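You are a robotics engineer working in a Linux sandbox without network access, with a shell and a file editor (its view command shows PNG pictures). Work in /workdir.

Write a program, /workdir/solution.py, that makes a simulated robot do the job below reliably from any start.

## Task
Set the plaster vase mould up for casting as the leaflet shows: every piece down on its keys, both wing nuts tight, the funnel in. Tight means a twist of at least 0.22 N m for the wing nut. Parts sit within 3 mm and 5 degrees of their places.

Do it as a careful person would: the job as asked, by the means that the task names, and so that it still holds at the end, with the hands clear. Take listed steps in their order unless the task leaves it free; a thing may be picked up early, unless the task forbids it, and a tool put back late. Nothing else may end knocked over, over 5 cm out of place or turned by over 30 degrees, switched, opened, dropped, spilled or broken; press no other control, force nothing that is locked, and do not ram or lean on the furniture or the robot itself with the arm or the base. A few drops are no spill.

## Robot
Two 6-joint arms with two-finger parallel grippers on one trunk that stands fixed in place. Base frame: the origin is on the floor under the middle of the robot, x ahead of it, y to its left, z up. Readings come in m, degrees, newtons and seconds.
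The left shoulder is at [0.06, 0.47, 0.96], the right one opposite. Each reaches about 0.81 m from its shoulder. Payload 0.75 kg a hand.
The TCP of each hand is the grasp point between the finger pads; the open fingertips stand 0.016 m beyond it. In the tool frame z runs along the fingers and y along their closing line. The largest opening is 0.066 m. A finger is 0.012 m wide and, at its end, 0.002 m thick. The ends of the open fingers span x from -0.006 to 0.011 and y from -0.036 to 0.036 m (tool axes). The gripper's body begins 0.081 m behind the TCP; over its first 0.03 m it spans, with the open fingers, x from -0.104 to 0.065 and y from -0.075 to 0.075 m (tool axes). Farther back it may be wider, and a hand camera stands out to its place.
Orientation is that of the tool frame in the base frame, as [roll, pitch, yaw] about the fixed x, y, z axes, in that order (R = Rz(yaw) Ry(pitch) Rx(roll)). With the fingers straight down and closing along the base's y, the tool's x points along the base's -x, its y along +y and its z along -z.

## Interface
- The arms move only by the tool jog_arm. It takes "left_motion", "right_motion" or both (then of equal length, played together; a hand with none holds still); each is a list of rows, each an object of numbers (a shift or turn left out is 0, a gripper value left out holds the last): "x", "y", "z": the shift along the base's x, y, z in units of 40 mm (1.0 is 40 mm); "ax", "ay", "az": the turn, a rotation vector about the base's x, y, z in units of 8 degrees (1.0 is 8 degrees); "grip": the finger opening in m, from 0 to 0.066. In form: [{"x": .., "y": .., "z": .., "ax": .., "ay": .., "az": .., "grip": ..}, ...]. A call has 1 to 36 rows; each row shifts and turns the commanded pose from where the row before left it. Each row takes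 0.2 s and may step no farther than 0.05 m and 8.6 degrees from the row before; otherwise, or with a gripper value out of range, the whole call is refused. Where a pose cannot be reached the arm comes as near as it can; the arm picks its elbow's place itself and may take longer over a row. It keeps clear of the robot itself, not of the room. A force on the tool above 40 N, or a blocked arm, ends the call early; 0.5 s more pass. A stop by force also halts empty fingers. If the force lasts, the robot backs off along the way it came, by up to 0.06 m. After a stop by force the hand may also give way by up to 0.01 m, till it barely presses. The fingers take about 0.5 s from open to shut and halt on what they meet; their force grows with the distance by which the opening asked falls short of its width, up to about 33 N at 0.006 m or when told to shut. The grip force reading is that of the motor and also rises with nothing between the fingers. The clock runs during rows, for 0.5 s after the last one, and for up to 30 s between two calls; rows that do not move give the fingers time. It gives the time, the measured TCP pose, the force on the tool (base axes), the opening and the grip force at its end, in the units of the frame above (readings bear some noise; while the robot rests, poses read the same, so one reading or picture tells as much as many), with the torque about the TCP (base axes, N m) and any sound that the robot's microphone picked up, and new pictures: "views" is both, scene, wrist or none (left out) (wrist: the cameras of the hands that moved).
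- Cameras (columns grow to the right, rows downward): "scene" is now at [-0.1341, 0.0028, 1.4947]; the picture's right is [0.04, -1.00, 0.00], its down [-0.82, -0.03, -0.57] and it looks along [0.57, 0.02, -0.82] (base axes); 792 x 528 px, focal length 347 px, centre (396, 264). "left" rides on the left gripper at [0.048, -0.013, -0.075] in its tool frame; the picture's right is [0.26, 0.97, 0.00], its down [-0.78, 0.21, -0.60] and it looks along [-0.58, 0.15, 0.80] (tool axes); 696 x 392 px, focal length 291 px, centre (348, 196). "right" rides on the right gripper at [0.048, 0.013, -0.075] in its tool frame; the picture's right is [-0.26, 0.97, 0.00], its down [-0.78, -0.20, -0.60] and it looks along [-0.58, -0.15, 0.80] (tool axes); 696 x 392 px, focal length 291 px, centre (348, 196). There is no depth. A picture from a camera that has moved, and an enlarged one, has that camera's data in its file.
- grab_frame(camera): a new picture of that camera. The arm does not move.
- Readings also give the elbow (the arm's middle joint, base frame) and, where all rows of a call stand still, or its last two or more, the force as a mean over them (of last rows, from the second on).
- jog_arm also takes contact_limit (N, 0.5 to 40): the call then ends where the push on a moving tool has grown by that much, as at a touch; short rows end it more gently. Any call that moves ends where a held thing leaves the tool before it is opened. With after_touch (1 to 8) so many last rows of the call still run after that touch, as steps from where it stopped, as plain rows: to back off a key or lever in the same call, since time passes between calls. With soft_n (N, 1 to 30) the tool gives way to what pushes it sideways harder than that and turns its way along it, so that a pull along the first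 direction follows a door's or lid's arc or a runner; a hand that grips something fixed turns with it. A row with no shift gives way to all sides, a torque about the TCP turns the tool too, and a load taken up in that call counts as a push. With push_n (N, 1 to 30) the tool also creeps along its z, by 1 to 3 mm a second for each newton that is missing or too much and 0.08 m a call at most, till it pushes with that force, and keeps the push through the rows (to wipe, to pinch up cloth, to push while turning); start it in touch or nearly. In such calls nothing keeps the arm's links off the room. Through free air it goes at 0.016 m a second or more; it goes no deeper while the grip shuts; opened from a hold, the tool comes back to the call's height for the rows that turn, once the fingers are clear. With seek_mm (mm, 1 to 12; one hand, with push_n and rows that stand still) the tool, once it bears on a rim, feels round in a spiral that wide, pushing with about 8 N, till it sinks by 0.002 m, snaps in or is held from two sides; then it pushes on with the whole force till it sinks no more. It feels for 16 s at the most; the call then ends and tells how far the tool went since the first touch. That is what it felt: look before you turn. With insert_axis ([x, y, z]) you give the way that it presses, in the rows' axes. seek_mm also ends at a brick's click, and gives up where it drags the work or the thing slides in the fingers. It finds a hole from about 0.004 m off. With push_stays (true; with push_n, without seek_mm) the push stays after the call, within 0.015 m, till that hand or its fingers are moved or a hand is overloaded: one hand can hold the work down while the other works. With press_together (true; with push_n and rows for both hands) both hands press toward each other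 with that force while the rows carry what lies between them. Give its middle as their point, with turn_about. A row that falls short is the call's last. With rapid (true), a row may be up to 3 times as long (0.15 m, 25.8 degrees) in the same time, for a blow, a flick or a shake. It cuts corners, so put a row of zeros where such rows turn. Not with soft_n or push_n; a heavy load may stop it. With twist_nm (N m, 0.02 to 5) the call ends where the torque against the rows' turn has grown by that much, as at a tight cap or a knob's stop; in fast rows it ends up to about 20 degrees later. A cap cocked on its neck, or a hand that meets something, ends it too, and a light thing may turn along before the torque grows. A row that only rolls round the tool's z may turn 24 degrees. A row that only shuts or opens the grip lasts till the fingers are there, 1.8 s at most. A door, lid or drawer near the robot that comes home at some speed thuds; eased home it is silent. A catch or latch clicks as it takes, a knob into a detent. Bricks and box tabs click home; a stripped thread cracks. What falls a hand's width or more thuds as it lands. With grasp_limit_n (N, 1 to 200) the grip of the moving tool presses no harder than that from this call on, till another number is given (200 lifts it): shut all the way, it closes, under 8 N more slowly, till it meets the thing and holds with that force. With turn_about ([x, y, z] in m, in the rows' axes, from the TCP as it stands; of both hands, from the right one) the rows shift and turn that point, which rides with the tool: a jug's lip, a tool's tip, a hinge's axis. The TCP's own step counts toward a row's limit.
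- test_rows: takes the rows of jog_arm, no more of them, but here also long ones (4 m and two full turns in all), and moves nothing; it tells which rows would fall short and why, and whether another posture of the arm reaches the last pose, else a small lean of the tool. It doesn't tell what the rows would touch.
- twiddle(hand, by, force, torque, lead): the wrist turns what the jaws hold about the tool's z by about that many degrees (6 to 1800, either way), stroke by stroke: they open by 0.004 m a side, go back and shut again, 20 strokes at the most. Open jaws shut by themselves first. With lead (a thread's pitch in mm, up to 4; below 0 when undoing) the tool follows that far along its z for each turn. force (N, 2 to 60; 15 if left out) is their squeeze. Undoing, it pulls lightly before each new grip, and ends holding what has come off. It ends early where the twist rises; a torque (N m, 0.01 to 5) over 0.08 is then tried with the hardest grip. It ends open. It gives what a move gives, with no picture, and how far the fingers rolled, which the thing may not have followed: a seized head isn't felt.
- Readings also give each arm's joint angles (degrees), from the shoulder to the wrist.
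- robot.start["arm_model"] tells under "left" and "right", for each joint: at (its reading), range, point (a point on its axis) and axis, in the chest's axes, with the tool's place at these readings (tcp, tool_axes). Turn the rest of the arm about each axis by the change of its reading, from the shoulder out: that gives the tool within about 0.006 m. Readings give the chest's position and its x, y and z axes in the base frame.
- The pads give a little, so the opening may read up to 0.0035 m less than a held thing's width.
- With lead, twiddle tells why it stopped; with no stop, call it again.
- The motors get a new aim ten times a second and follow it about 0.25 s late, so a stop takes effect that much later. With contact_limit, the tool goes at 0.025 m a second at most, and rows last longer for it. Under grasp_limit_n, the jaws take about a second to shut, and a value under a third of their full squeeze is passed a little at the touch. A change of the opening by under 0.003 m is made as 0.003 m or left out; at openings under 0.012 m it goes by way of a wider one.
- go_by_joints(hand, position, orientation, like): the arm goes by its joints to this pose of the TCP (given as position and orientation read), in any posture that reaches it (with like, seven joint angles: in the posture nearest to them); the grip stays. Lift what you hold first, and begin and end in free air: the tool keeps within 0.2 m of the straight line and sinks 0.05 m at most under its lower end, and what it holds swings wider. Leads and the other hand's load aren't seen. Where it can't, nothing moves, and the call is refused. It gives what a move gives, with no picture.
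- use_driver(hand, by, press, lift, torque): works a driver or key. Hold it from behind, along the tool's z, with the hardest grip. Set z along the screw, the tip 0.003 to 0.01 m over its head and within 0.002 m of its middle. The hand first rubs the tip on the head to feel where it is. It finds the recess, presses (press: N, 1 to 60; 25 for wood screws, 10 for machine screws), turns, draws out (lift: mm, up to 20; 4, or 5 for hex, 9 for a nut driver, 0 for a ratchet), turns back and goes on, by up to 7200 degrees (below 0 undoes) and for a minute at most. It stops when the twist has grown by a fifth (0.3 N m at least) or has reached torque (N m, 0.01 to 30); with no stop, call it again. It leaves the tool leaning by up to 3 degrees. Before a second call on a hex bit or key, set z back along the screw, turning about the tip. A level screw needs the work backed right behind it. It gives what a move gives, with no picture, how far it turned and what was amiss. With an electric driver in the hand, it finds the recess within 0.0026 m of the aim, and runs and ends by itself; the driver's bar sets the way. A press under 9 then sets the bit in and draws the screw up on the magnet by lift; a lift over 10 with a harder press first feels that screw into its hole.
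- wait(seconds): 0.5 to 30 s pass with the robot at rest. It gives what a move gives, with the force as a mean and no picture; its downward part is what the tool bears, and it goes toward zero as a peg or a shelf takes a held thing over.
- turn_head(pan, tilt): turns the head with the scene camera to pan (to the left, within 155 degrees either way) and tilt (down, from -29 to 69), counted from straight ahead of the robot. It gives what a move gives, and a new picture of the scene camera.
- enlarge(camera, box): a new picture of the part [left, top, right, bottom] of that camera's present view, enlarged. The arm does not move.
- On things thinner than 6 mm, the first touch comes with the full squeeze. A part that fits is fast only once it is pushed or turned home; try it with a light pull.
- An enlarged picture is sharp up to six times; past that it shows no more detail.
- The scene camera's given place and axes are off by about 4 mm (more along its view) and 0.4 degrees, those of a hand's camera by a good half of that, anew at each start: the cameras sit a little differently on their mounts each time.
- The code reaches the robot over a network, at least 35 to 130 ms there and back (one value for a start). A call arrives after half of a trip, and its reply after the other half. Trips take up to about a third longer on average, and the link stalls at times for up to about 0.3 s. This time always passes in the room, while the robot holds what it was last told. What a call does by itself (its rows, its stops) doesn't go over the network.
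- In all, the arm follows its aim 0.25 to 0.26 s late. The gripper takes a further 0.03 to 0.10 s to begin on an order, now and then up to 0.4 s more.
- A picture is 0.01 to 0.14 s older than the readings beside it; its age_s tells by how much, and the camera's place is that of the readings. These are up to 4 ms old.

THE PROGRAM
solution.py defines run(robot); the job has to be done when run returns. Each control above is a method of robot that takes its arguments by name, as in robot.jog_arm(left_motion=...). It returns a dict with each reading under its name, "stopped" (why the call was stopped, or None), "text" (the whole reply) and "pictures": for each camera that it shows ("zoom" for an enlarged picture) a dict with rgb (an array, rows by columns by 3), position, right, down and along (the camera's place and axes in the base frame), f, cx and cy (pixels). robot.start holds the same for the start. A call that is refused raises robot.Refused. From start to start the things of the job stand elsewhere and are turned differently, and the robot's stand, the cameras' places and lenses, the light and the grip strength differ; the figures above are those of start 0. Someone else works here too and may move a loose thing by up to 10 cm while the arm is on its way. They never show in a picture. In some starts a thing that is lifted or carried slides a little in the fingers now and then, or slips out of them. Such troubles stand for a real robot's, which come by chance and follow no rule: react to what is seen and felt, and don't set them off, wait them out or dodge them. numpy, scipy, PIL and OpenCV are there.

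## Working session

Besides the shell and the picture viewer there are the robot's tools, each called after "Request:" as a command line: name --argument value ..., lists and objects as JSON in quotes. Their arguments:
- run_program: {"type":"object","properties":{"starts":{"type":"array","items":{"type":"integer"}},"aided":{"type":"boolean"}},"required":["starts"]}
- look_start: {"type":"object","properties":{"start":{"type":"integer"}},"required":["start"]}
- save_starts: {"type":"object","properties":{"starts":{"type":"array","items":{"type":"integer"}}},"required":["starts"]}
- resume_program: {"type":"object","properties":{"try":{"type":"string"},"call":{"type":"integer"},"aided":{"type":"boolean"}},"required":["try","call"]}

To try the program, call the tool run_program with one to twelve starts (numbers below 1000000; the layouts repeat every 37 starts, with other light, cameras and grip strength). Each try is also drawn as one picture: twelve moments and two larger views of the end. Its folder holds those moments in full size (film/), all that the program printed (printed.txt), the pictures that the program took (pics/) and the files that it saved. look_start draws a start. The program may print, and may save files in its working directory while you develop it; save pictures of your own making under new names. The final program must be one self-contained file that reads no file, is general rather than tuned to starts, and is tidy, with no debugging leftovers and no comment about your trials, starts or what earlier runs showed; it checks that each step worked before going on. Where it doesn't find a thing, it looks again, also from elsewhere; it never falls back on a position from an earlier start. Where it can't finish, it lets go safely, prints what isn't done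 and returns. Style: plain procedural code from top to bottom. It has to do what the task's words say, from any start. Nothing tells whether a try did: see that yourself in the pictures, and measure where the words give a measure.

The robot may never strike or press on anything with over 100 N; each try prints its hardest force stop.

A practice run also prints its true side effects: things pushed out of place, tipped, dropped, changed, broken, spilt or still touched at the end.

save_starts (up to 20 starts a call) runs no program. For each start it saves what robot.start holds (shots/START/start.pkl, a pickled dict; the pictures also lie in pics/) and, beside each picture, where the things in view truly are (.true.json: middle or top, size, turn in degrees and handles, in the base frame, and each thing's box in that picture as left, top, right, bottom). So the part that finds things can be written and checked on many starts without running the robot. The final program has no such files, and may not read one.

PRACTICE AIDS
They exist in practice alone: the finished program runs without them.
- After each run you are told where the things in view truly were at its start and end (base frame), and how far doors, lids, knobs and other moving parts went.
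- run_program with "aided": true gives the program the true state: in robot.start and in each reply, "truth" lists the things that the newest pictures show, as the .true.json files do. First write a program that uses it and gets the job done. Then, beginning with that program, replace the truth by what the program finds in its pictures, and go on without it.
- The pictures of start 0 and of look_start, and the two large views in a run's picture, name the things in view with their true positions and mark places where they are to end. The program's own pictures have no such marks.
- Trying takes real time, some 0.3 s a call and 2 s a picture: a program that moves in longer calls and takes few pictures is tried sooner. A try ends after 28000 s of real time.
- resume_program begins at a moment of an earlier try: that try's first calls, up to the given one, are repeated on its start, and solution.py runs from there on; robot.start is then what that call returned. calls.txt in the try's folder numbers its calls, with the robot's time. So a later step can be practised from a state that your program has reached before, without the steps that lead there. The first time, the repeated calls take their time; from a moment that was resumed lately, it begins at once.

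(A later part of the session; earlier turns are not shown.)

```bash
cd /workdir/dev; cat p7_handle.py
```

```text
# ---------------------------------------------------------------- handling

FINGERTIPS = box([3.5], (-30, 30), [15]) * MM
ENTRY = {"bar": ROD_TOP - SEATS["bar"][1], "nut": ROD_TOP - SEATS["nut"][1], "funnel": SPOUT}  # mm over the seat
ENTERED = {"bar": 0.0225, "nut": 0.0105, "funnel": 0.018}  # heights at which a part is surely over its rod or in its hole


def body_of(arm):
    return loaded(arm.width, arm.held, arm.hold) if arm.held else gripper(arm.width)


def room_for(job, arm, floor=BOARD):
    return obstacles(job.poses, floor, arm.held)


def travel(job, arm, goal):
    """Takes the tool up, across at the lowest clear height, and down to a true pose."""
    arm.error = expected_error(arm, posture(arm, goal))
    goal, body = as_read(arm, goal), body_of(arm)
    room, end = room_for(job, arm) if "board" in job.poses else None, posture(arm, goal)
    for height in max(arm.read[2, 3], goal[2, 3]) + np.arange(0, 0.3, 0.02):
        up = straight(arm, arm.angles, raised(arm.read, height - arm.read[2, 3]))
        down = straight(arm, end, raised(goal, height - goal[2, 3]))[::-1] + [end]
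        across = swept(arm, up[-1], down[0])
        if not room or all(min(clearance(arm, forward(arm, angles)[0], body, room)) > 0.022 for angles in across):
            break
    return follow(job, [(arm, up + across + down[1:])])


def park(job, arm):
    """Takes a hand out of the head's view, and sets its aim afresh by a move of the joints."""
    if not arm.parked:
        home = upright((0.3, 0.45 * arm.side, 1.0), 0)
        if not (travel(job, arm, home) or travel(job, arm, home)):
            return
        turn = Rotation.from_matrix(home[:3, :3]).as_euler("xyz", degrees=True)
        with contextlib.suppress(job.robot.Refused):
            note(job, job.robot.go_by_joints(hand=arm.name, position=home[:3, 3].tolist(), orientation=turn.tolist()))
            arm.aim, arm.bias, arm.doubt = home, SAG, 10.0
        arm.parked = True


def come_over(job, arm, goal, hover):
    """Brings the tool over a true pose, high enough to be clear of everything before it has seen where it is."""
    body, room = body_of(arm), room_for(job, arm)
    entry = next((height for height in hover + np.arange(0.012, 0.25, 0.005)
                  if min(clearance(arm, raised(goal, height), body, room)) > 0.02), 0.25)
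    return travel(job, arm, raised(goal, entry))


def level_with(arm, goal):
    """The goal, raised to the tool's height."""
    return raised(goal, max(0.0, true_pose(arm)[2, 3] - goal[2, 3]))


def sink_to(job, arm, goal):
    """Lowers the tool through free air to a true pose; gives how far above it the tool stays."""
    for _ in range(3):
        if true_pose(arm)[2, 3] - goal[2, 3] > 0.0015:
            glide(job, arm, goal, 0.004)
    return true_pose(arm)[2, 3] - goal[2, 3]


def relax(job, arm):
    """Takes the strain off the joints, so that the hand stays put when it lets go."""
    follow(job, [(arm, [arm.angles])], free=False)


def back_off(job, arm, height=0.03):
    return shift_by(job, arm, (0, 0, height), 0.008)


def reach_for(job, arm, name, hold, hover):
    """Brings the fingers down to a hold on a thing, by sight; tells whether they got there."""
    if not come_over(job, arm, job.poses[name] @ hold, hover):
        return False
    if not sight_thing(job, arm, name, False):
        if name != "base" and not on_mould(job.poses, name):
            del job.poses[name]
        return False
    if not workable(job.poses, name, job.poses[name], [(0, arm, hold)], 0.001):
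        return False
    goal = job.poses[name] @ hold
    if not (glide(job, arm, level_with(arm, goal)) and glide(job, arm, raised(goal, hover))
            and sight_thing(job, arm, name, True)):
        return False
    goal = job.poses[name] @ hold
    if not settle(job, arm, raised(goal, hover), FINGERTIPS, 0.0012 if kind_of(name) == "nut" else 0.002):
        return False
    short = sink_to(job, arm, goal)
    dbg("  reach", name, "short", round(short / MM, 1), (gap(true_pose(arm), goal)[0] / MM).round(1))  # DBG
    if short > 0.004:
        back_off(job, arm)
    return short <= 0.004


def grip(job, arm, name, hold, hover):
    """Shuts the fingers on a thing; tells whether they have it as planned."""
    set_grip(job, [arm], opening_for(name, hold))
    if not reach_for(job, arm, name, hold, hover):
        return False
    set_grip(job, [arm], 0.0, grasp_limit_n=14 if name == "funnel" else 200)
    dbg("  grip", name, "width", arm.width, job.reply[arm.name + "_grasp_force"])  # DBG
    if abs(arm.width - (0.007 if name == "base" else width_at(name, hold))) < 0.005:
        return True
    set_grip(job, [arm], opening_for(name, hold))
    back_off(job, arm)
    return False


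def hover_for(name, hold):
    """The height over its hold at which the open fingers are just clear of a part."""
    return FORMS[name]["dims"][2] - (hold @ PINCH)[2, 3] + 0.013


def pick(job, arm, name, hold):
    """Takes a part up; tells whether it is in the hand."""
    if not grip(job, arm, name, hold, hover_for(name, hold)):
        arm.shunned.append((name, hold))
        return False
    arm.held, arm.hold = name, hold
    return back_off(job, arm) and holding(arm)


def draw_in(job, arm, name, hold):
    """Draws a part toward the shoulder, with the shut fingers in its hole."""
    set_grip(job, [arm], 0.0)
    drawn = reach_for(job, arm, name, hold, hover_for(name, hold))
    if drawn:
        way = (arm.shoulder - job.poses[name][:3, 3]) * (1, 1, 0)
        way *= 1 - 0.57 / size(way)
        drawn = shift_by(job, arm, way, 0.004, free=False)
        job.poses[name] = nudged(job.poses[name], way)
        shift_by(job, arm, -0.025 * arm.read[:3, 2], 0.006)
    set_grip(job, [arm], 0.03)
    return drawn


def release(job, arm):
    """Opens the fingers on what they hold and draws them up clear of it."""
    name = arm.held
    relax(job, arm)
    job.poses[name], arm.held = true_pose(arm) @ inv(arm.hold), None
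    set_grip(job, [arm], opening_for(name, arm.hold))
    back_off(job, arm)


def underside(arm):
    """Points of the held part's underside, in the tool frame."""
    return carry(inv(arm.hold), FORMS[arm.held]["face"] * (1, 1, 0))


def hover_at(job, arm, T, anchors, slack=0.0012):
    """Holds the load still at a pose in free air, true to it by sight."""
    return (glide(job, arm, T @ arm.hold) and sight_load(job, arm, anchors, True)
            and settle(job, arm, T @ arm.hold, underside(arm), slack))


def lower_to(job, arm, T, anchors):
    """Lowers the load to a pose, with little force; gives how far over it the load stays, or None if it isn't seen."""
    for past in (0.003, 0.006):
        glide(job, arm, raised(T @ arm.hold, -past), 0.004, free=False)
        if not sight_load(job, arm, anchors, True):
            return None
        over = carry(true_pose(arm), underside(arm))[:, 2].max() - T[2, 3]
        dbg("  lower over", round(over / MM, 1), *((g * k).round(1) for g, k in zip(gap(true_pose(arm) @ inv(arm.hold), T), (1000, 1))))  # DBG
        if not 0.002 < over < 0.0042:
            break
    return over


def put_down(job, arm, goal):
    """Stands the held part on the board: gently by sight, and by feel where that leaves a doubt."""
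    name = arm.held
    if not come_over(job, arm, goal @ arm.hold, 0.012):
        return False
    sight_load(job, arm, [], False)
    if not (holding(arm) and glide(job, arm, level_with(arm, goal @ arm.hold))):
        return False
    hover_at(job, arm, raised(goal, 0.012), [], 0.003)
    over = lower_to(job, arm, goal, [])
    if not holding(arm):
        return False
    for past in (0.008, 0.016, 0.024) if over is None or over > 0.002 else []:
        glide(job, arm, raised(goal @ arm.hold, -past), 0.004, free=False)
        dbg("  put down short", (gap(true_pose(arm), goal @ arm.hold)[0] / MM).round(1))  # DBG
        if gap(true_pose(arm), goal @ arm.hold)[0][2] + past > 0.0045:
            break
    release(job, arm)
    job.poses[name] = flat(*job.poses[name][:2, 3], goal[2, 3], yaw_of(job.poses[name]))
    return True


def let_go(job, arm):
    """After a step that went wrong: stands a held part back on the board, or notes that it has left the hand."""
    for _ in range(3):
        if not holding(arm):
            break
        name, ways = arm.held, [(0, arm, arm.hold)]
        goal = job.poses[name]
        if on_mould(job.poses, name) or tilt_of(goal) > 10 or not workable(job.poses, name, goal, ways, 0.002):
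            spots = sorted(free_spots(job.poses, name), key=lambda spot: spot[0])
            goal = next((T for _, T in spots if workable(job.poses, name, T, ways, 0.002)), spots[0][1])
        dbg("PUT BACK", name, job.reply["time_s"])  # DBG
        put_down(job, arm, goal)
    if holding(arm):
        shift_by(job, arm, (0, 0, BOARD - 0.005 - floor_of(arm.held, true_pose(arm) @ inv(arm.hold))), free=False)
        release(job, arm)
    if arm.held:
        name, last, arm.held = arm.held, true_pose(arm) @ inv(arm.hold), None
        dbg("LOST", name, last[:3, 3], arm.width, job.reply["time_s"])  # DBG
        if overlap(footprint(name, last), footprint("base", job.poses["base"], -0.02)):
            job.poses[name] = raised(last, min(0.0, seat_of(job.poses, name)[2, 3] + 0.03 - last[2, 3]))
        set_grip(job, [arm], WIDE)


def put_on(job, arm, seat):
    """Lowers the held part on to its keys, or over the rods, or into its hole. A second half comes down
    well aside of the first and then moves in."""
    name, kind, anchors = arm.held, kind_of(arm.held), mould_anchors(job)
    beside = kind in ("blue", "pink") and kind in map(kind_of, job.done)
    goal, aside = (seat @ pose((shift * beside, 0, 0)) for shift in (0.001, 0.007))
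    height = ENTRY.get(kind, KEY_HEIGHT) * MM + 0.006
    if not (come_over(job, arm, aside @ arm.hold, FORMS[name]["dims"][2] if beside else height)
            and sight_load(job, arm, anchors, False)):
        return False
    if beside and not (glide(job, arm, level_with(arm, aside @ arm.hold))
                       and hover_at(job, arm, raised(aside, height), anchors, 0.003)):
        return False
    for _ in range(5):
        if not (workable(job.poses, name, goal, [(0, arm, arm.hold)], 0.001)
                and glide(job, arm, level_with(arm, goal @ arm.hold))):
            return False
        if hover_at(job, arm, raised(goal, height), anchors):
            over = lower_to(job, arm, raised(goal, ENTERED.get(kind, 0.0)), anchors)
            if over is not None and over <= 0.002:
                if kind in ("bar", "funnel"):
                    lower_to(job, arm, goal, anchors)
                return holding(arm)
        back_off(job, arm, max(0.0, goal[2, 3] + height - carry(true_pose(arm), underside(arm))[:, 2].min()))
        if not sight_load(job, arm, anchors, True):
            return False
    return False


def line_up(job):
    """Draws the loose bar against the rods, to the side where the top sits, so that the funnel passes both holes."""
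    poses = job.poses
    for _, arm, hold in workable(poses, "bar", poses["bar"], all_ways(job.arms, "bar"))[:1]:
        toward = (poses["top"] - poses["base"])[:2, 3]
        dbg("LINE UP", arm.name, (toward / MM).round(1), ((poses["bar"] - poses["base"])[:2, 3] / MM).round(1), job.reply["time_s"])  # DBG
        if grip(job, arm, "bar", hold, hover_for("bar", hold)):
            shift_by(job, arm, (*0.004 * toward / size(toward), 0.001), 0.002, free=False)
            relax(job, arm)
            set_grip(job, [arm], WIDE)
            return back_off(job, arm)
    return False


def slide_base(job, ways, goal):
    """Draws the base to a goal with a hand on each rod. The shoulders give way, so they are led by their lag."""
    gripped = [arm for _, arm, hold in ways if grip(job, arm, "base", hold, 0.01)]
    if len(gripped) == 2:
        start, paths = job.poses["base"], []
        shift, turn = gap(goal, start)
        shares = eased(int(max(size(shift) / 0.006, size(turn) / 2)) + 1)
        for arm in gripped:
            hold, path = inv(start) @ true_pose(arm), [arm.angles]
            for share in shares:
                path.append(solve_joints(arm, as_read(arm, nudged(start, share * shift, share * turn) @ hold), path[-1]))
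            paths.append((arm, path))
        ends = [path[-1] for _, path in paths]
        for _ in range(3):
            ran = follow(job, paths, free=False)
            lags = [(end - arm.angles) * np.eye(6)[0] for arm, end in zip(gripped, ends)]
            dbg("  slid", [(end - arm.angles).round(1).tolist() for arm, end in zip(gripped, ends)])  # DBG
            if not ran or np.abs(lags).max() < 0.4:
                break
            paths = [(arm, list(path[-1] + np.outer(eased(4), lag.clip(-2.5, 2.5))))
                     for (arm, path), lag in zip(paths, lags)]
        follow(job, [(arm, [arm.angles]) for arm in gripped], free=False)
        job.poses["base"] = goal
    if gripped:
        set_grip(job, gripped, 0.05)
    return len(gripped) == 2
```

```bash
cd /workdir/dev; cat p8_nut.py p9_run.py; cat build.py ev.sh v.sh; ls /workdir /workdir/runs | tail -70
```

```text
# ---------------------------------------------------------------- the wing nuts
# One nut alone would lever the bar up, so both are run down before either is tightened.

NUT_OPENING, ROLL_END = 0.06, 165.0
THREAD, PITCH = 0.00725, 0.00125  # how far over its seat a nut meets the thread, and what a turn lowers it by
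TWIST = 0.32  # N m, with a margin over what counts as tight


def nut_height(job, name):
    """How far a nut is over its seat: by the turns that it has made, as far as the pictures agree."""
    seen = job.poses[name][2, 3] - seat_of(job.poses, name)[2, 3]
    return float(np.clip(THREAD - PITCH * job.turned[name] / 360, seen - 0.0025, seen + 0.0025))


def over_nut(job, arm, name):
    """The tool's pose astride a nut's hub, with the fingertips just clear of the bar,
    and with room for the wrist to turn clockwise from there."""
    nut, level = job.poses[name], seat_of(job.poses, name)[2, 3] + 0.0212
    goals = [upright((*nut[:2, 3], level), yaw_of(nut) + yaw) for yaw in (0, 180)]
    return min(goals, key=lambda goal: (ROLL_END - arm.side * posture(arm, as_read(arm, goal))[5]) % 360)


def roll(job, arm, degrees, **options):
    """Turns the wrist alone, clockwise as seen from above."""
    turns = np.linspace(0, degrees, int(abs(degrees) / 8.2) + 2)[1:]
    return jog(job, [(arm, [arm.aim @ pose(turn=(0, 0, turn)) for turn in turns])], **options)


def sight_nut(job, arm, name, again):
    return sight_thing(job, arm, name, again) and on_rod(job.poses, name)


def face_nut(job, arm, name):
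    """Sets the open fingers astride a nut, by sight; tells whether they are there."""
    for _ in range(3):
        goal = over_nut(job, arm, name)
        if true_pose(arm)[2, 3] < goal[2, 3] - 0.002:
            back_off(job, arm, 0.005)
        if not (roll(job, arm, arm.side * (arm.angles[5] - posture(arm, as_read(arm, goal))[5]))
                and sight_nut(job, arm, name, True)):
            return False
        goal = over_nut(job, arm, name)
        shift, turn = gap(goal, true_pose(arm))
        if size(turn) < 45 and not settle(job, arm, goal, np.zeros((1, 3)), 0.0012):
            return False
        if size(turn) < 45 and size(shift) < 0.008:
            return True
    return False


def stroke(job, arm, name, degrees, step):
    """Grips a nut, turns it clockwise step by step and lets go. Tells whether the twist ended the stroke."""
    set_grip(job, [arm], 0.0, grasp_limit_n=200)
    start, idle = arm.side * arm.angles[5], np.median(job.idle[name] or [0.05])
    left = min(degrees, start + ROLL_END) if abs(arm.width - FORMS[name]["dims"][1]) < 0.004 else 0
    twists, stiff = [0.0] * 3, False
    width = arm.width  # DBG
    while left > 1 and not stiff:
        turn = min(left, step * (2 if twists[-1] < 0.4 * TWIST else 1))
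        if not roll(job, arm, turn, twist_nm=TWIST):
            stiff = "torque" in (job.reply["stopped"] or "")
            break
        twists.append(-arm.read[:3, 2] @ job.reply[arm.name + "_moment"] - idle)
        left, stiff = left - turn, twists[-1] > TWIST or np.mean(twists[-3:]) > 0.85 * TWIST
    if name not in job.done:
        job.idle[name] += [twist + idle for twist in twists[3:]]
    turned = start - arm.side * arm.angles[5]
    dbg("  STROKE h", round(nut_height(job, name) / MM, 1), "seen", round((job.poses[name][2, 3] - seat_of(job.poses, name)[2, 3]) / MM, 1), "w", width, arm.width, "turn", round(turned), "q6", arm.angles[5].round(), "idle", round(idle, 2), "M", np.round(twists[3:], 2), [(t["centre"], t["yaw"]) for t in job.reply.get("truth", []) if t["name"] == "wing nut" and t["centre"][2] > 0.85])  # DBG
    job.poses[name] = job.poses[name] @ flat(0, 0, -PITCH * turned / 360, -turned)
    job.turned[name] += turned
    relax(job, arm)
    set_grip(job, [arm], NUT_OPENING)
    return stiff


def run_down(job, arm, name):
    """Turns a nut down its rod till it all but touches the bar."""
    for _ in range(20):
        if not face_nut(job, arm, name):
            return False
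        degrees = 360 * (nut_height(job, name) - 0.0008) / PITCH
        if degrees < 60 or stroke(job, arm, name, min(degrees, 180), 90):
            job.done.add(name)
            return True
    return False


def tighten(job, arm, name):
    """Turns a nut in short steps till it takes the twist, with the nut down on the bar."""
    for _ in range(10):
        if not face_nut(job, arm, name):
            return False
        if stroke(job, arm, name, 180, 8) and nut_height(job, name) < 0.003:
            job.tight.add(name)
            return True
    return False


def work_nut(job, name):
    """Goes to a nut that is on its rod, with the nearer hand, to run it down or else to tighten it."""
    arm = max(job.arms, key=lambda arm: spare_reach(arm, upright(job.poses[name][:3, 3], 0)))
    set_grip(job, [arm], NUT_OPENING)
    if not (come_over(job, arm, over_nut(job, arm, name), 0.02) and sight_nut(job, arm, name, False)):
        return False
    goal = over_nut(job, arm, name)
    if size(gap(goal, true_pose(arm))[1]) < 45 and not glide(job, arm, level_with(arm, goal)):
        return False
    return (tighten if name in job.done else run_down)(job, arm, name)


# ---------------------------------------------------------------- the job

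ROUNDS, SETBACKS = 50, 14
LOOKOUTS = [(0.3, 0.3, 0), (0.46, 0.22, -70), (0.3, 0.1, 0), (0.36, 0.25, 60)]  # x, y and heading, for the left hand


def find_board(job):
    """Turns the head till it shows the ware board; tells whether it does."""
    for pan, tilt in ((0, 52), (0, 45), (12, 56), (-12, 56)):
        picture = job.robot.turn_head(pan=pan, tilt=tilt)["pictures"]["scene"]
        job.whole, job.poses["head"] = make_view(picture, "head", np.eye(4)), camera_pose(picture)
        board = search([(job.whole, overhead(job.whole, job.poses, (0.47, 0), (1.0, 1.3), 0.005))], job.poses, "board")
        if board is not None:
            job.poses["board"] = board
            return True
    return False


def look_around(job):
    """Finds all things with the hands out of the way, and missing ones with the hands' cameras;
    notes which parts are in place and gives the things that stay missing."""
    for arm in job.arms:
        park(job, arm)
    missing = survey(job)
    for arm in job.arms:
        if arm.mount is None:
            travel(job, arm, upright(job.poses["board"][:3, 3] + (-0.06, 0.26 * arm.side, 0.16), 0))
            find_mount(job, arm)
            park(job, arm)
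    wanted = [name for name in missing if name not in job.sought or name in ["base"] + still_to_do(job)[:1]]
    for arm in job.arms:
        for x, y, heading in LOOKOUTS:
            if set(wanted) & set(missing) and travel(job, arm, upright((x, y * arm.side, 0.99), heading * arm.side)):
                missing = search_by_hand(job, arm, missing)
        park(job, arm)
    job.sought = missing
    for name in PARTS:
        if kind_of(name) != "nut" and "base" not in missing and is_seated(job.poses, name):
            job.poses[name] = flat(*job.poses[name][:2, 3], seat_of(job.poses, name)[2, 3], yaw_of(job.poses[name]))
            job.done.add(name)
    return missing


def clear(job, names, target):
    """Moves the first of these parts for which there is a way, or a neighbour of it, to a better place.
    Tells whether that went as planned, or gives None if there is no way."""
    for name in names:
        plan = clearing_plan(job.arms, job.poses, name, target)
        if plan:
            part, (_, arm, hold), goal = plan
            dbg("FERRY", part, arm.name, round(plan[1][0], 1), goal[:2, 3].round(3), job.reply["time_s"])  # DBG
            return pick(job, arm, part, hold) and put_down(job, arm, goal)
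        for _, arm, hold in hooks(job.arms, job.poses, name)[:1]:
            dbg("DRAW", name, arm.name, job.reply["time_s"])  # DBG
            return draw_in(job, arm, name, hold)
    return None


def still_to_do(job):
    """The parts that are not in place and the nuts that are not tight, in the leaflet's order."""
    return ([name for name in PARTS[:-1] if name not in job.done]
            + [name for name in ("nut2", "nut1") if name in job.done - job.tight] + ["funnel"] * ("funnel" not in job.done))


def next_move(job, name):
    """Does the next thing toward seating this part; tells whether it went as planned."""
    poses, arms = job.poses, job.arms
    if not job.done and not hasattr(job, "drew") and hooks(arms, poses, "top") and size(poses["top"][:2, 3] - arms[1].shoulder[:2]) > 0.62: job.drew = 1; dbg("DRAW"); return draw_in(job, *hooks(arms, poses, "top")[0][1:2], "top", hooks(arms, poses, "top")[0][2])  # DBG
    if on_rod(poses, name):
        if name in job.done and not job.tight and job.line_ups < 3 and not near(raised(poses["top"], 0.016), poses["bar"], 0.0012):
            job.line_ups += 1
            return line_up(job)
        return work_nut(job, name)
    if not job.done:
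        if base_margin(arms, poses, poses["base"]) > -0.003:
            job.target = poses["base"]
        elif job.target is None:
            job.target = base_target(arms, poses)
        blockers, stranded = to_clear(arms, poses, job.target)
        cleared = clear(job, itertools.chain(blockers, stranded), job.target)
        if blockers or cleared is not None:
            return bool(cleared)
        if job.target is not poses["base"]:
            plan = rod_plan(arms, poses, job.target)
            dbg("SLIDE", job.target[:2, 3].round(3), round(yaw_of(job.target)), plan and (plan[1][:2, 3].round(3), round(yaw_of(plan[1]))), job.reply["time_s"])  # DBG
            return bool(plan) and slide_base(job, *plan)
    plan = best_plan(poses, name, poses[name], seating_plans(arms, poses, name))
    if not plan:
        return bool(clear(job, [name], poses["base"]))
    (cost, arm, hold), seat = plan
    dbg("SEAT", name, arm.name, round(cost, 1), job.reply["time_s"])  # DBG
    if not (pick(job, arm, name, hold) and put_on(job, arm, seat)):
        return False
    release(job, arm)
    poses[name], job.turned[name] = raised(seat, THREAD * (kind_of(name) == "nut")), 0.0
    return True


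class Counted:  # DBG
    truths = []  # DBG
    def __init__(self, robot): self.robot, self.calls, self.start, self.Refused = robot, 0, robot.start, robot.Refused  # DBG
    def __getattr__(self, name):  # DBG
        def call(**k):  # DBG
            self.calls += 1; r = getattr(self.robot, name)(**k)  # DBG
            if name == "enlarge": self.truths = self.truths[-3:] + [r.get("truth", [])]  # DBG
            return r  # DBG
        return call  # DBG
def checkpoint(job, tag):  # DBG
    import pickle  # DBG
    pickle.dump({k: v for k, v in vars(job).items() if k != "robot"} | {"calls": job.robot.calls}, open(f"state_{job.robot.calls}.pkl", "wb")); dbg("CALL", job.robot.calls, tag, job.reply["time_s"])  # DBG
    for t in {str(t["centre"]): t for ts in job.robot.truths[-1:] for t in ts}.values():  # DBG
        kind = {'mould clamp base':'base','white mould foot':'foot','blue mould half':'blue','pink mould half':'pink','yellow mould top':'top','wooden clamp bar':'bar','green slip funnel':'funnel','wing nut':'nut'}.get(t["name"])  # DBG
        if kind:  # DBG
            true = np.r_[t["centre"][:2], t["foot_top_z"][0]]; off = min([T[:3, 3] - true for n, T in job.poses.items() if kind_of(n) == kind] or [np.ones(3)], key=size)  # DBG
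            if size(off) > 0.011 or abs(off[2]) > 0.003: dbg("  TRUTH", kind, t["centre"], t["foot_top_z"], t["yaw"], "belief off", (off / MM).round())  # DBG
RESUME = None  # DBG
STOP = "none"  # DBG


def run(robot):
    robot = Counted(robot)  # DBG
    job = SimpleNamespace(robot=robot, arms=[new_arm(robot.start, hand) for hand in ("left", "right")] if not RESUME else [],  # DBG
                          poses={}, done=set(), tight=set(), turned={"nut1": 0.0, "nut2": 0.0}, idle={"nut1": [], "nut2": []}, target=None, sought=[], line_ups=0)  # DBG
    if RESUME: import pickle; vars(job).update(pickle.load(open(RESUME, "rb"))); robot.calls = job.calls  # DBG
    #FINAL job = SimpleNamespace(robot=robot, arms=[new_arm(robot.start, hand) for hand in ("left", "right")], poses={},
    #FINAL                       done=set(), tight=set(), turned={"nut1": 0.0, "nut2": 0.0}, idle={"nut1": [], "nut2": []},
    #FINAL                       target=None, sought=[], line_ups=0)
    note(job, robot.start)
    for arm in job.arms:
        park(job, arm)
    if "board" not in job.poses and not find_board(job):
        print("Not done: the ware board was not found.")
        return
    setbacks = 0
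    for turn in range(ROUNDS + 1):
        missing, left = look_around(job), still_to_do(job)
        checkpoint(job, f"{left[:1]} missing {missing}")  # DBG
        if left[:1] == [STOP]: break  # DBG
        if not left or setbacks == SETBACKS or turn == ROUNDS:
            break
        if "base" in missing or left[0] in missing or not next_move(job, left[0]):
            setbacks, job.target = setbacks + 1, None
            dbg("SETBACK", setbacks, left[0], job.reply["time_s"])  # DBG
            for arm in job.arms:
                let_go(job, arm)
    print("Not done: " + ", ".join(left) + "." if left else "The mould is set up.")
    print("setbacks", setbacks, "rounds", turn, "t", job.reply["time_s"])  # DBG
"""build.py [resume=RUN/state_N] [stop=part] [extra files]: concatenates the parts into solution.py"""
import glob,sys
opts=dict(a.split('=') for a in sys.argv[1:] if '=' in a)
parts=sorted(glob.glob('/workdir/dev/p[0-9]_*.py'))
src=''.join(open(f).read() for f in parts+['/workdir/dev/'+a for a in sys.argv[1:] if '=' not in a])
if 'resume' in opts: src=src.replace('RESUME = None',f"RESUME = '/workdir/runs/{opts['resume']}.pkl'")
if 'stop' in opts: src=src.replace('STOP = "none"',f"STOP = '{opts['stop']}'")
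open('/workdir/solution.py','w').write(src); compile(src,'solution.py','exec'); print(len(src.splitlines()),'lines')
#!/bin/bash
# ev.sh run: events only
W=200 ./v.sh $1 | grep -E "SETBACK|FERRY|SLIDE|SOUND|STOPPED|LOST|PUT|gone${X:+|$X}" | sed -E 's/; the commanded pose is now the measured one \[\]//; s/hand out of reach, approached as far as the arm can//' | cut -c1-${C:-130}
#!/bin/bash
# v.sh rundir [from-line]: compact debug view
grep -v '  search' /workdir/runs/$1/dbg.txt | cut -c1-${W:-150} | awk '/^ *\[o/{printf " %s",$1;next}{printf "\n%s",$0}' | sed -E 's/ +/ /g; s/\[ /[/g; s/ \]/]/g' | tail -n +${2:-1}; echo

/workdir/runs:
001_start0
003_start0
004_start0
005_start0
006_start0
006_start1
006_start10
006_start11
006_start2
006_start3
006_start4
006_start5
006_start6
006_start7
006_start8
006_start9
007_start0
008_start0
009_start10
010_start10
011_start10
012_start10
013_start1
013_start10
014_start10
015_start10
016_start10
016_start3
017_start10
018_start10
019_start10
020_start10
021_start0
021_start1
021_start10
021_start11
021_start2
021_start3
021_start4
021_start5
021_start6
021_start7
021_start8
021_start9
022_start37
022_start38
022_start39
022_start40
022_start41
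022_start42
022_start43
022_start44
022_start45
022_start46
022_start47
022_start48
023_start37
023_start38
023_start39
023_start40
023_start41
023_start42
023_start43
023_start44
023_start45
023_start46
023_start47
023_start48
```

```bash
cd /workdir; ls
```

```text
dev
dev_bak1
dev_bak2
dev_bak3
dev_bak4
pics
runs
shots
solution.py
start0
```

```bash
cd /workdir/dev; for s in 37 38 39 40 41 42 43 44 46 47 48; do echo "== $s"; grep -E "firm .*bar|LINE UP|SETBACK|gone|PUT|CALL .*(funnel|nut)" ../runs/023_start$s/dbg.txt | grep -vE "firm.*zzz" | sed -E 's/ +/ /g; s/\[ /[/g; s/ \]/]/g; s/missing \[\]//' | cut -c1-90 | head -32 | tr '\n' ';' ; echo; done
```

```text
== 37
SETBACK 1 foot 280.9;CALL 361 ['nut1']  674.2; firm top:1.00[0.2 0.5] bar:0.98[-0.5 0.3];CALL 399 ['nut1']  731.6; firm top:1.00[0.8 0.3] bar:0.98[0.3 0.3];CALL 492 ['nut2']  933.8; firm top:0.99[0.5 0.5] bar:0.99[0. 0.3];CALL 525 ['nut2']  990.4; firm top:1.00[0.3 0.2] bar:0.99[-0.2 0.1];CALL 613 ['nut2']  1172.3; firm top:1.00[0.8 0.6] bar:0.99[0.3 0.5];CALL 671 ['nut1']  1247.1; firm top:1.00[0.5 0.4] bar:0.98[-0.2 0.1];CALL 721 ['funnel']  1312.5; firm top:1.00[0.4 0.4] bar:0.98[-0.2 0.1];
== 38
CALL 322 ['nut1']  602.2; firm top:0.99[1.1 0.8] bar:0.96[-0. 0.3];CALL 356 ['nut1']  663.8; firm top:0.97[0.7 0.3] bar:0.99[-0.7 -0.8];CALL 450 ['nut2']  858.4; firm top:0.98[0.5 0.1] bar:0.98[-0.9 -0.9];CALL 481 ['nut2']  912.5; firm top:0.99[1.3 0.1] bar:0.98[-0. -1.1];CALL 572 ['nut2']  1108.6;LINE UP left [1.9 0.3] [0.6 -0.8] 1108.6; firm top:0.99[1.2 0.2] bar:0.98[2. -0.9];CALL 591 ['nut2']  1141.1;LINE UP left [1.8 0.4] [2.6 -0.7] 1141.1; firm top:0.98[1.4 0.] bar:0.98[1.9 -1.];CALL 611 ['nut2']  1175.4; firm top:0.99[2. -0.1] bar:0.96[0.5 -1.];CALL 676 ['nut1']  1263.6; firm top:0.99[1.8 -0.1] bar:0.88[0.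 -1.];CALL 728 ['funnel']  1332.0; firm top:0.99[1.6 -0.] bar:0.97[-0.2 -0.9];CALL 761 ['funnel']  1387.9; firm top:0.98[1.6 -0.] bar:0.97[-0.2 -0.9];CALL 795 ['funnel']  1441.1; firm top:0.98[1.7 -0.] bar:0.97[-0.1 -0.9];CALL 830 ['funnel']  1494.8; firm top:0.98[1.7 -0.] bar:0.97[-0.1 -0.9];CALL 863 ['funnel']  1545.5; firm top:0.98[1.6 -0.] bar:0.97[-0.2 -0.9];CALL 897 ['funnel']  1596.3; firm top:0.98[1.6 -0.] bar:0.96[-0.2 -0.9];CALL 929 ['funnel']  1644.1; firm top:0.99[1.6 0.] bar:0.97[-0.1 -0.9];
== 39
 gone nut2 0.26;CALL 348 ['nut1']  634.8; firm top:1.00[0.8 0.3] bar:1.00[0. -0.5];CALL 383 ['nut1']  692.4; gone base 0.47; firm top:1.00[0.8 0.9] bar:0.98[0.2 0.1];CALL 475 ['nut2']  887.2; firm top:1.00[0.7 0.8] bar:0.98[0.1 -0.];CALL 507 ['nut2']  941.7;SETBACK 1 nut2 989.1; gone base 0.33; firm top:1.00[0.8 -0.5] bar:0.99[-0.7 0.7];CALL 537 ['nut2']  998.8; firm top:1.00[1.2 -0.8] bar:1.00[-0.7 0.1];CALL 628 ['nut2']  1180.3;LINE UP left [1.8 -0.8] [-0.1 0.2] 1180.3; firm top:0.99[1.1 -0.8] bar:0.99[0.6 -0.9];CALL 646 ['nut2']  1211.4; firm top:0.97[1.2 -1.1] bar:0.98[-0.1 -1.];CALL 702 ['nut1']  1285.0; firm top:0.97[1. -1.] bar:0.98[-0.6 -0.9];CALL 757 ['funnel']  1352.2; firm top:0.96[0.9 -0.9] bar:0.96[-0.5 -0.9];
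== 40
 gone base 0.44;CALL 378 ['nut1']  689.5; firm top:0.97[1.3 0.9] bar:0.98[1. 1.6];CALL 408 ['nut1']  742.2; firm top:0.97[0.7 0.5] bar:0.98[0.5 1.2];CALL 501 ['nut2']  944.6; firm top:0.98[0.8 0.5] bar:0.96[0.6 1.2];CALL 531 ['nut2']  999.6; gone base 0.59; firm top:0.96[0.6 0.8] bar:0.96[0.2 0.9];CALL 626 ['nut2']  1198.4; firm top:0.96[0.5 1.1] bar:0.97[0.2 1.3];CALL 685 ['nut1']  1279.9; firm top:0.98[0. 1.1] bar:0.97[-0.5 1.3];CALL 738 ['funnel']  1350.9; firm top:0.96[-0. 1.2] bar:0.95[-0.4 1.4];
== 41
SETBACK 1 foot 66.7;CALL 345 ['nut1']  620.4; firm top:0.98[0.9 0.] bar:0.99[0.2 -0.9];CALL 375 ['nut1']  670.4; firm top:1.00[2. -0.1] bar:0.99[0.3 -0.8];CALL 474 ['nut2']  877.2; firm top:1.00[2. -0.1] bar:0.99[0.3 -0.9];CALL 550 ['nut2']  969.9; firm top:1.00[-0.5 0.2] bar:0.95[-1.5 -0.5];CALL 637 ['nut2']  1154.5; firm top:1.00[-0.4 0.5] bar:0.97[-1.3 -0.3];CALL 698 ['nut1']  1233.4; firm top:1.00[-0.7 0.3] bar:0.98[-1.7 -0.5];CALL 754 ['funnel']  1305.5; firm top:1.00[-0.6 0.2] bar:0.96[-1.6 -0.5];
== 42
SETBACK 1 pink2 364.4;CALL 289 ['nut1']  545.4; firm top:0.93[-0.1 -0.6] bar:0.95[-0.3 0.3];CALL 319 ['nut1']  596.1; firm top:0.94[-0.7 0.6] bar:0.96[0.1 -0.3];CALL 406 ['nut2']  784.1; firm top:0.94[-1.2 0.2] bar:0.94[-0.4 -0.6];CALL 438 ['nut2']  839.2; gone base 0.41; firm top:0.99[-1.2 0.2] bar:0.95[-0.8 -0.8];CALL 537 ['nut2']  1039.9; firm top:0.98[-1. 0.1] bar:0.95[-0.5 -0.9];CALL 585 ['nut1']  1104.4; firm top:0.98[-0.9 0.2] bar:0.96[-0.5 -0.7];CALL 638 ['funnel']  1169.6; firm top:0.99[-0.9 0.2] bar:0.94[-0.4 -0.8];
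== 43
 gone base 0.46;SETBACK 1 bar 500.5; gone bar 0.29;CALL 295 ['nut1']  572.2; firm top:0.97[-0.4 0.7] bar:0.95[-0.2 1.3];CALL 324 ['nut1']  622.6; firm top:0.98[-1.2 1.] bar:0.97[-0. 1.2];CALL 428 ['nut2']  836.2; firm top:0.99[-0.9 1.3] bar:0.98[0.2 1.3];CALL 458 ['nut2']  889.2; firm top:1.00[-1.2 1.2] bar:0.97[-0.1 1.2];CALL 552 ['nut2']  1085.2;LINE UP left [-0.6 0.8] [0.6 0.8] 1085.2; firm top:0.99[-1.4 1.1] bar:0.86[2.5 1.7];CALL 570 ['nut2']  1117.5;SETBACK 2 nut2 1117.5; firm top:0.98[-1.3 1.1] bar:0.87[2.6 1.7];CALL 574 ['nut2']  1117.5;SETBACK 3 nut2 1117.5; firm top:0.98[-1.4 1.1] bar:0.85[2.6 1.7];CALL 578 ['nut2']  1117.5; firm top:0.99[-1.6 1.1] bar:0.85[2.4 1.8];CALL 638 ['nut1']  1200.7; firm top:1.00[-1.8 1.1] bar:0.85[2. 1.6];CALL 691 ['funnel']  1275.7;SETBACK 4 funnel 1321.7;PUT BACK funnel 1321.7; firm top:0.99[-1.7 1.1] bar:0.98[-0.7 1.2];CALL 738 ['funnel']  1353.6; firm top:0.98[-1.7 1.2] bar:0.96[-0.8 1.2];
== 44
 gone nut2 0.69;CALL 348 ['nut1']  645.5; firm top:1.00[0.2 1.3] bar:0.98[0. 0.8];CALL 389 ['nut1']  706.0; gone base 0.47; firm top:1.00[0.6 1.2] bar:0.99[0.3 0.5];CALL 478 ['nut2']  890.7; firm top:1.00[0.4 1.2] bar:0.99[0.1 0.5];CALL 508 ['nut2']  940.5; firm top:1.00[0.4 0.8] bar:0.98[0.1 0.1];CALL 594 ['nut2']  1124.4; firm top:1.00[0.3 0.7] bar:0.96[-0.1 -0.];CALL 656 ['nut1']  1203.6; firm top:1.00[0.1 0.8] bar:0.98[-0.5 0.2];CALL 709 ['funnel']  1270.6; firm top:0.99[-0.1 0.8] bar:0.96[-0.6 0.2];
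== 46
SETBACK 1 foot 148.9;SETBACK 2 foot 209.5;SETBACK 3 foot 268.7;CALL 399 ['nut1']  829.1; firm top:1.00[1.5 0.7] bar:0.87[0.1 1.2];CALL 434 ['nut1']  886.4; gone base 0.4; firm top:1.00[0.5 0.6] bar:0.97[-0.6 -0.7];CALL 527 ['nut2']  1080.3; firm top:1.00[0.1 0.7] bar:0.97[-1.1 -0.7];CALL 559 ['nut2']  1134.2; firm top:0.99[1.4 0.7] bar:0.99[-0.1 -0.7];CALL 656 ['nut2']  1342.6;LINE UP right [2. 0.2] [0.6 -1.3] 1342.6; firm top:0.99[1.6 0.8] bar:1.00[0.9 0.9];CALL 674 ['nut2']  1374.3; firm top:0.98[1. 0.9] bar:0.97[-0.6 -0.2];CALL 758 ['nut1']  1487.3; firm top:0.98[1.2 1.] bar:0.95[-0.6 -0.];CALL 808 ['funnel']  1553.9; firm top:0.98[1.1 1.] bar:0.97[-0.5 0.];
== 47
SETBACK 1 pink2 507.4;SETBACK 2 bar 630.3;CALL 380 ['nut1']  700.7; firm top:1.00[0.1 0.6] bar:0.90[-0.4 -0.9];CALL 411 ['nut1']  753.1; gone base 0.45; firm top:1.00[0.7 0.4] bar:0.97[-2.1 -0.8];CALL 515 ['nut2']  968.5; firm top:0.97[-0.1 0.7] bar:0.97[-1. 0.9];CALL 556 ['nut2']  1033.9; firm top:0.99[-0. 0.8] bar:0.97[-0.4 1.];CALL 652 ['nut2']  1236.0; firm top:0.98[-0.2 0.9] bar:0.94[-0.4 1.1];CALL 710 ['nut1']  1314.7; firm top:0.99[-0.3 0.8] bar:0.96[-0.9 0.9];CALL 766 ['funnel']  1387.2; firm top:0.99[-0.3 0.8] bar:0.95[-0.7 0.9];
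== 48
CALL 350 ['nut1']  644.0; firm top:0.97[1.7 0.1] bar:0.94[0.3 -1.];CALL 381 ['nut1']  696.0; gone base 0.65; firm top:0.99[1. 0.2] bar:0.97[-1.6 -0.6];CALL 480 ['nut2']  896.0; firm top:0.99[0.8 0.1] bar:0.96[-1.7 -0.8];CALL 511 ['nut2']  954.0; firm top:1.00[1.2 0.5] bar:0.97[-1.2 -0.1];CALL 604 ['nut2']  1147.2;LINE UP left [1.5 0.5] [-0.9 -0.1] 1147.2; firm top:0.99[1. 0.2] bar:0.96[1.2 -0.1];CALL 622 ['nut2']  1177.0; firm top:1.00[1.2 0.5] bar:0.97[0.2 -0.];CALL 683 ['nut1']  1254.3; firm top:1.00[0.8 0.3] bar:0.94[-0.2 -0.3];CALL 742 ['funnel']  1329.8; firm top:0.98[0.7 0.3] bar:0.94[-0.4 -0.4];
```

```bash
cd /workdir/runs; grep -E "LOST" 021_*/dbg.txt 023_*/dbg.txt | sed -E 's/ +/ /g; s#/dbg.txt##' | cut -c1-120; grep -E "STOPPED|SOUND" 023_*/dbg.txt | sed -E 's/ +/ /g; s#/dbg.txt##; s/; the commanded pose is now the measured one//' | cut -c1-170 | head -30
```

```text
021_start1:LOST blue2 [0.4805 0.2685 0.8503] 0.0 538.8
021_start1:LOST pink2 [0.4807 0.367 0.8359] 0.0 676.6
021_start1:LOST bar [ 0.3734 -0.1565 1.0047] 0.035 870.0
021_start1:LOST bar [ 0.3779 -0.1528 0.7889] 0.0 899.0
021_start4:LOST top [ 0.5926 -0.1239 0.7911] 0.0 2260.0
021_start5:LOST bar [0.3069 0.0866 0.8293] 0.0 79.4
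021_start5:LOST foot [0.3053 0.3712 0.7883] 0.0 327.1
021_start5:LOST top [ 0.4358 -0.219 0.7916] 0.0011 604.9
021_start6:LOST blue2 [0.3733 0.0822 0.9421] 0.0553 649.0
021_start9:LOST bar [0.396 0.0404 0.9268] 0.0 804.2
021_start9:LOST bar [0.4001 0.0361 0.9151] 0.0 831.5
023_start37:LOST foot [0.3842 0.2898 0.7912] 0.0 280.9
023_start45:LOST blue1 [0.5281 0.1482 0.8773] 0.0 355.0
023_start46:LOST pink2 [0.5537 0.1403 0.8251] 0.0 209.5
023_start46:LOST pink2 [0.5535 0.1491 0.7864] 0.0 268.7
023_start47:LOST pink2 [0.4218 0.3217 0.7889] 0.0 507.4
023_start37:STOPPED 280.9 stopped in row 7 (left hand): the held thing left the tool []
023_start45:STOPPED 355.0 stopped in row 10 (left hand): the held thing left the tool []
023_start46:STOPPED 209.5 stopped in row 7 (left hand): the held thing left the tool []
023_start46:STOPPED 214.4 None ['left hand out of reach, approached as far as the arm can: row 11 (row 11: the arm is stretched; short by 0.013 m and 1.0 degrees)']
023_start46:STOPPED 268.7 stopped in row 7 (left hand): the held thing left the tool []
023_start47:STOPPED 507.4 stopped in row 6 (left hand): the held thing left the tool []
```

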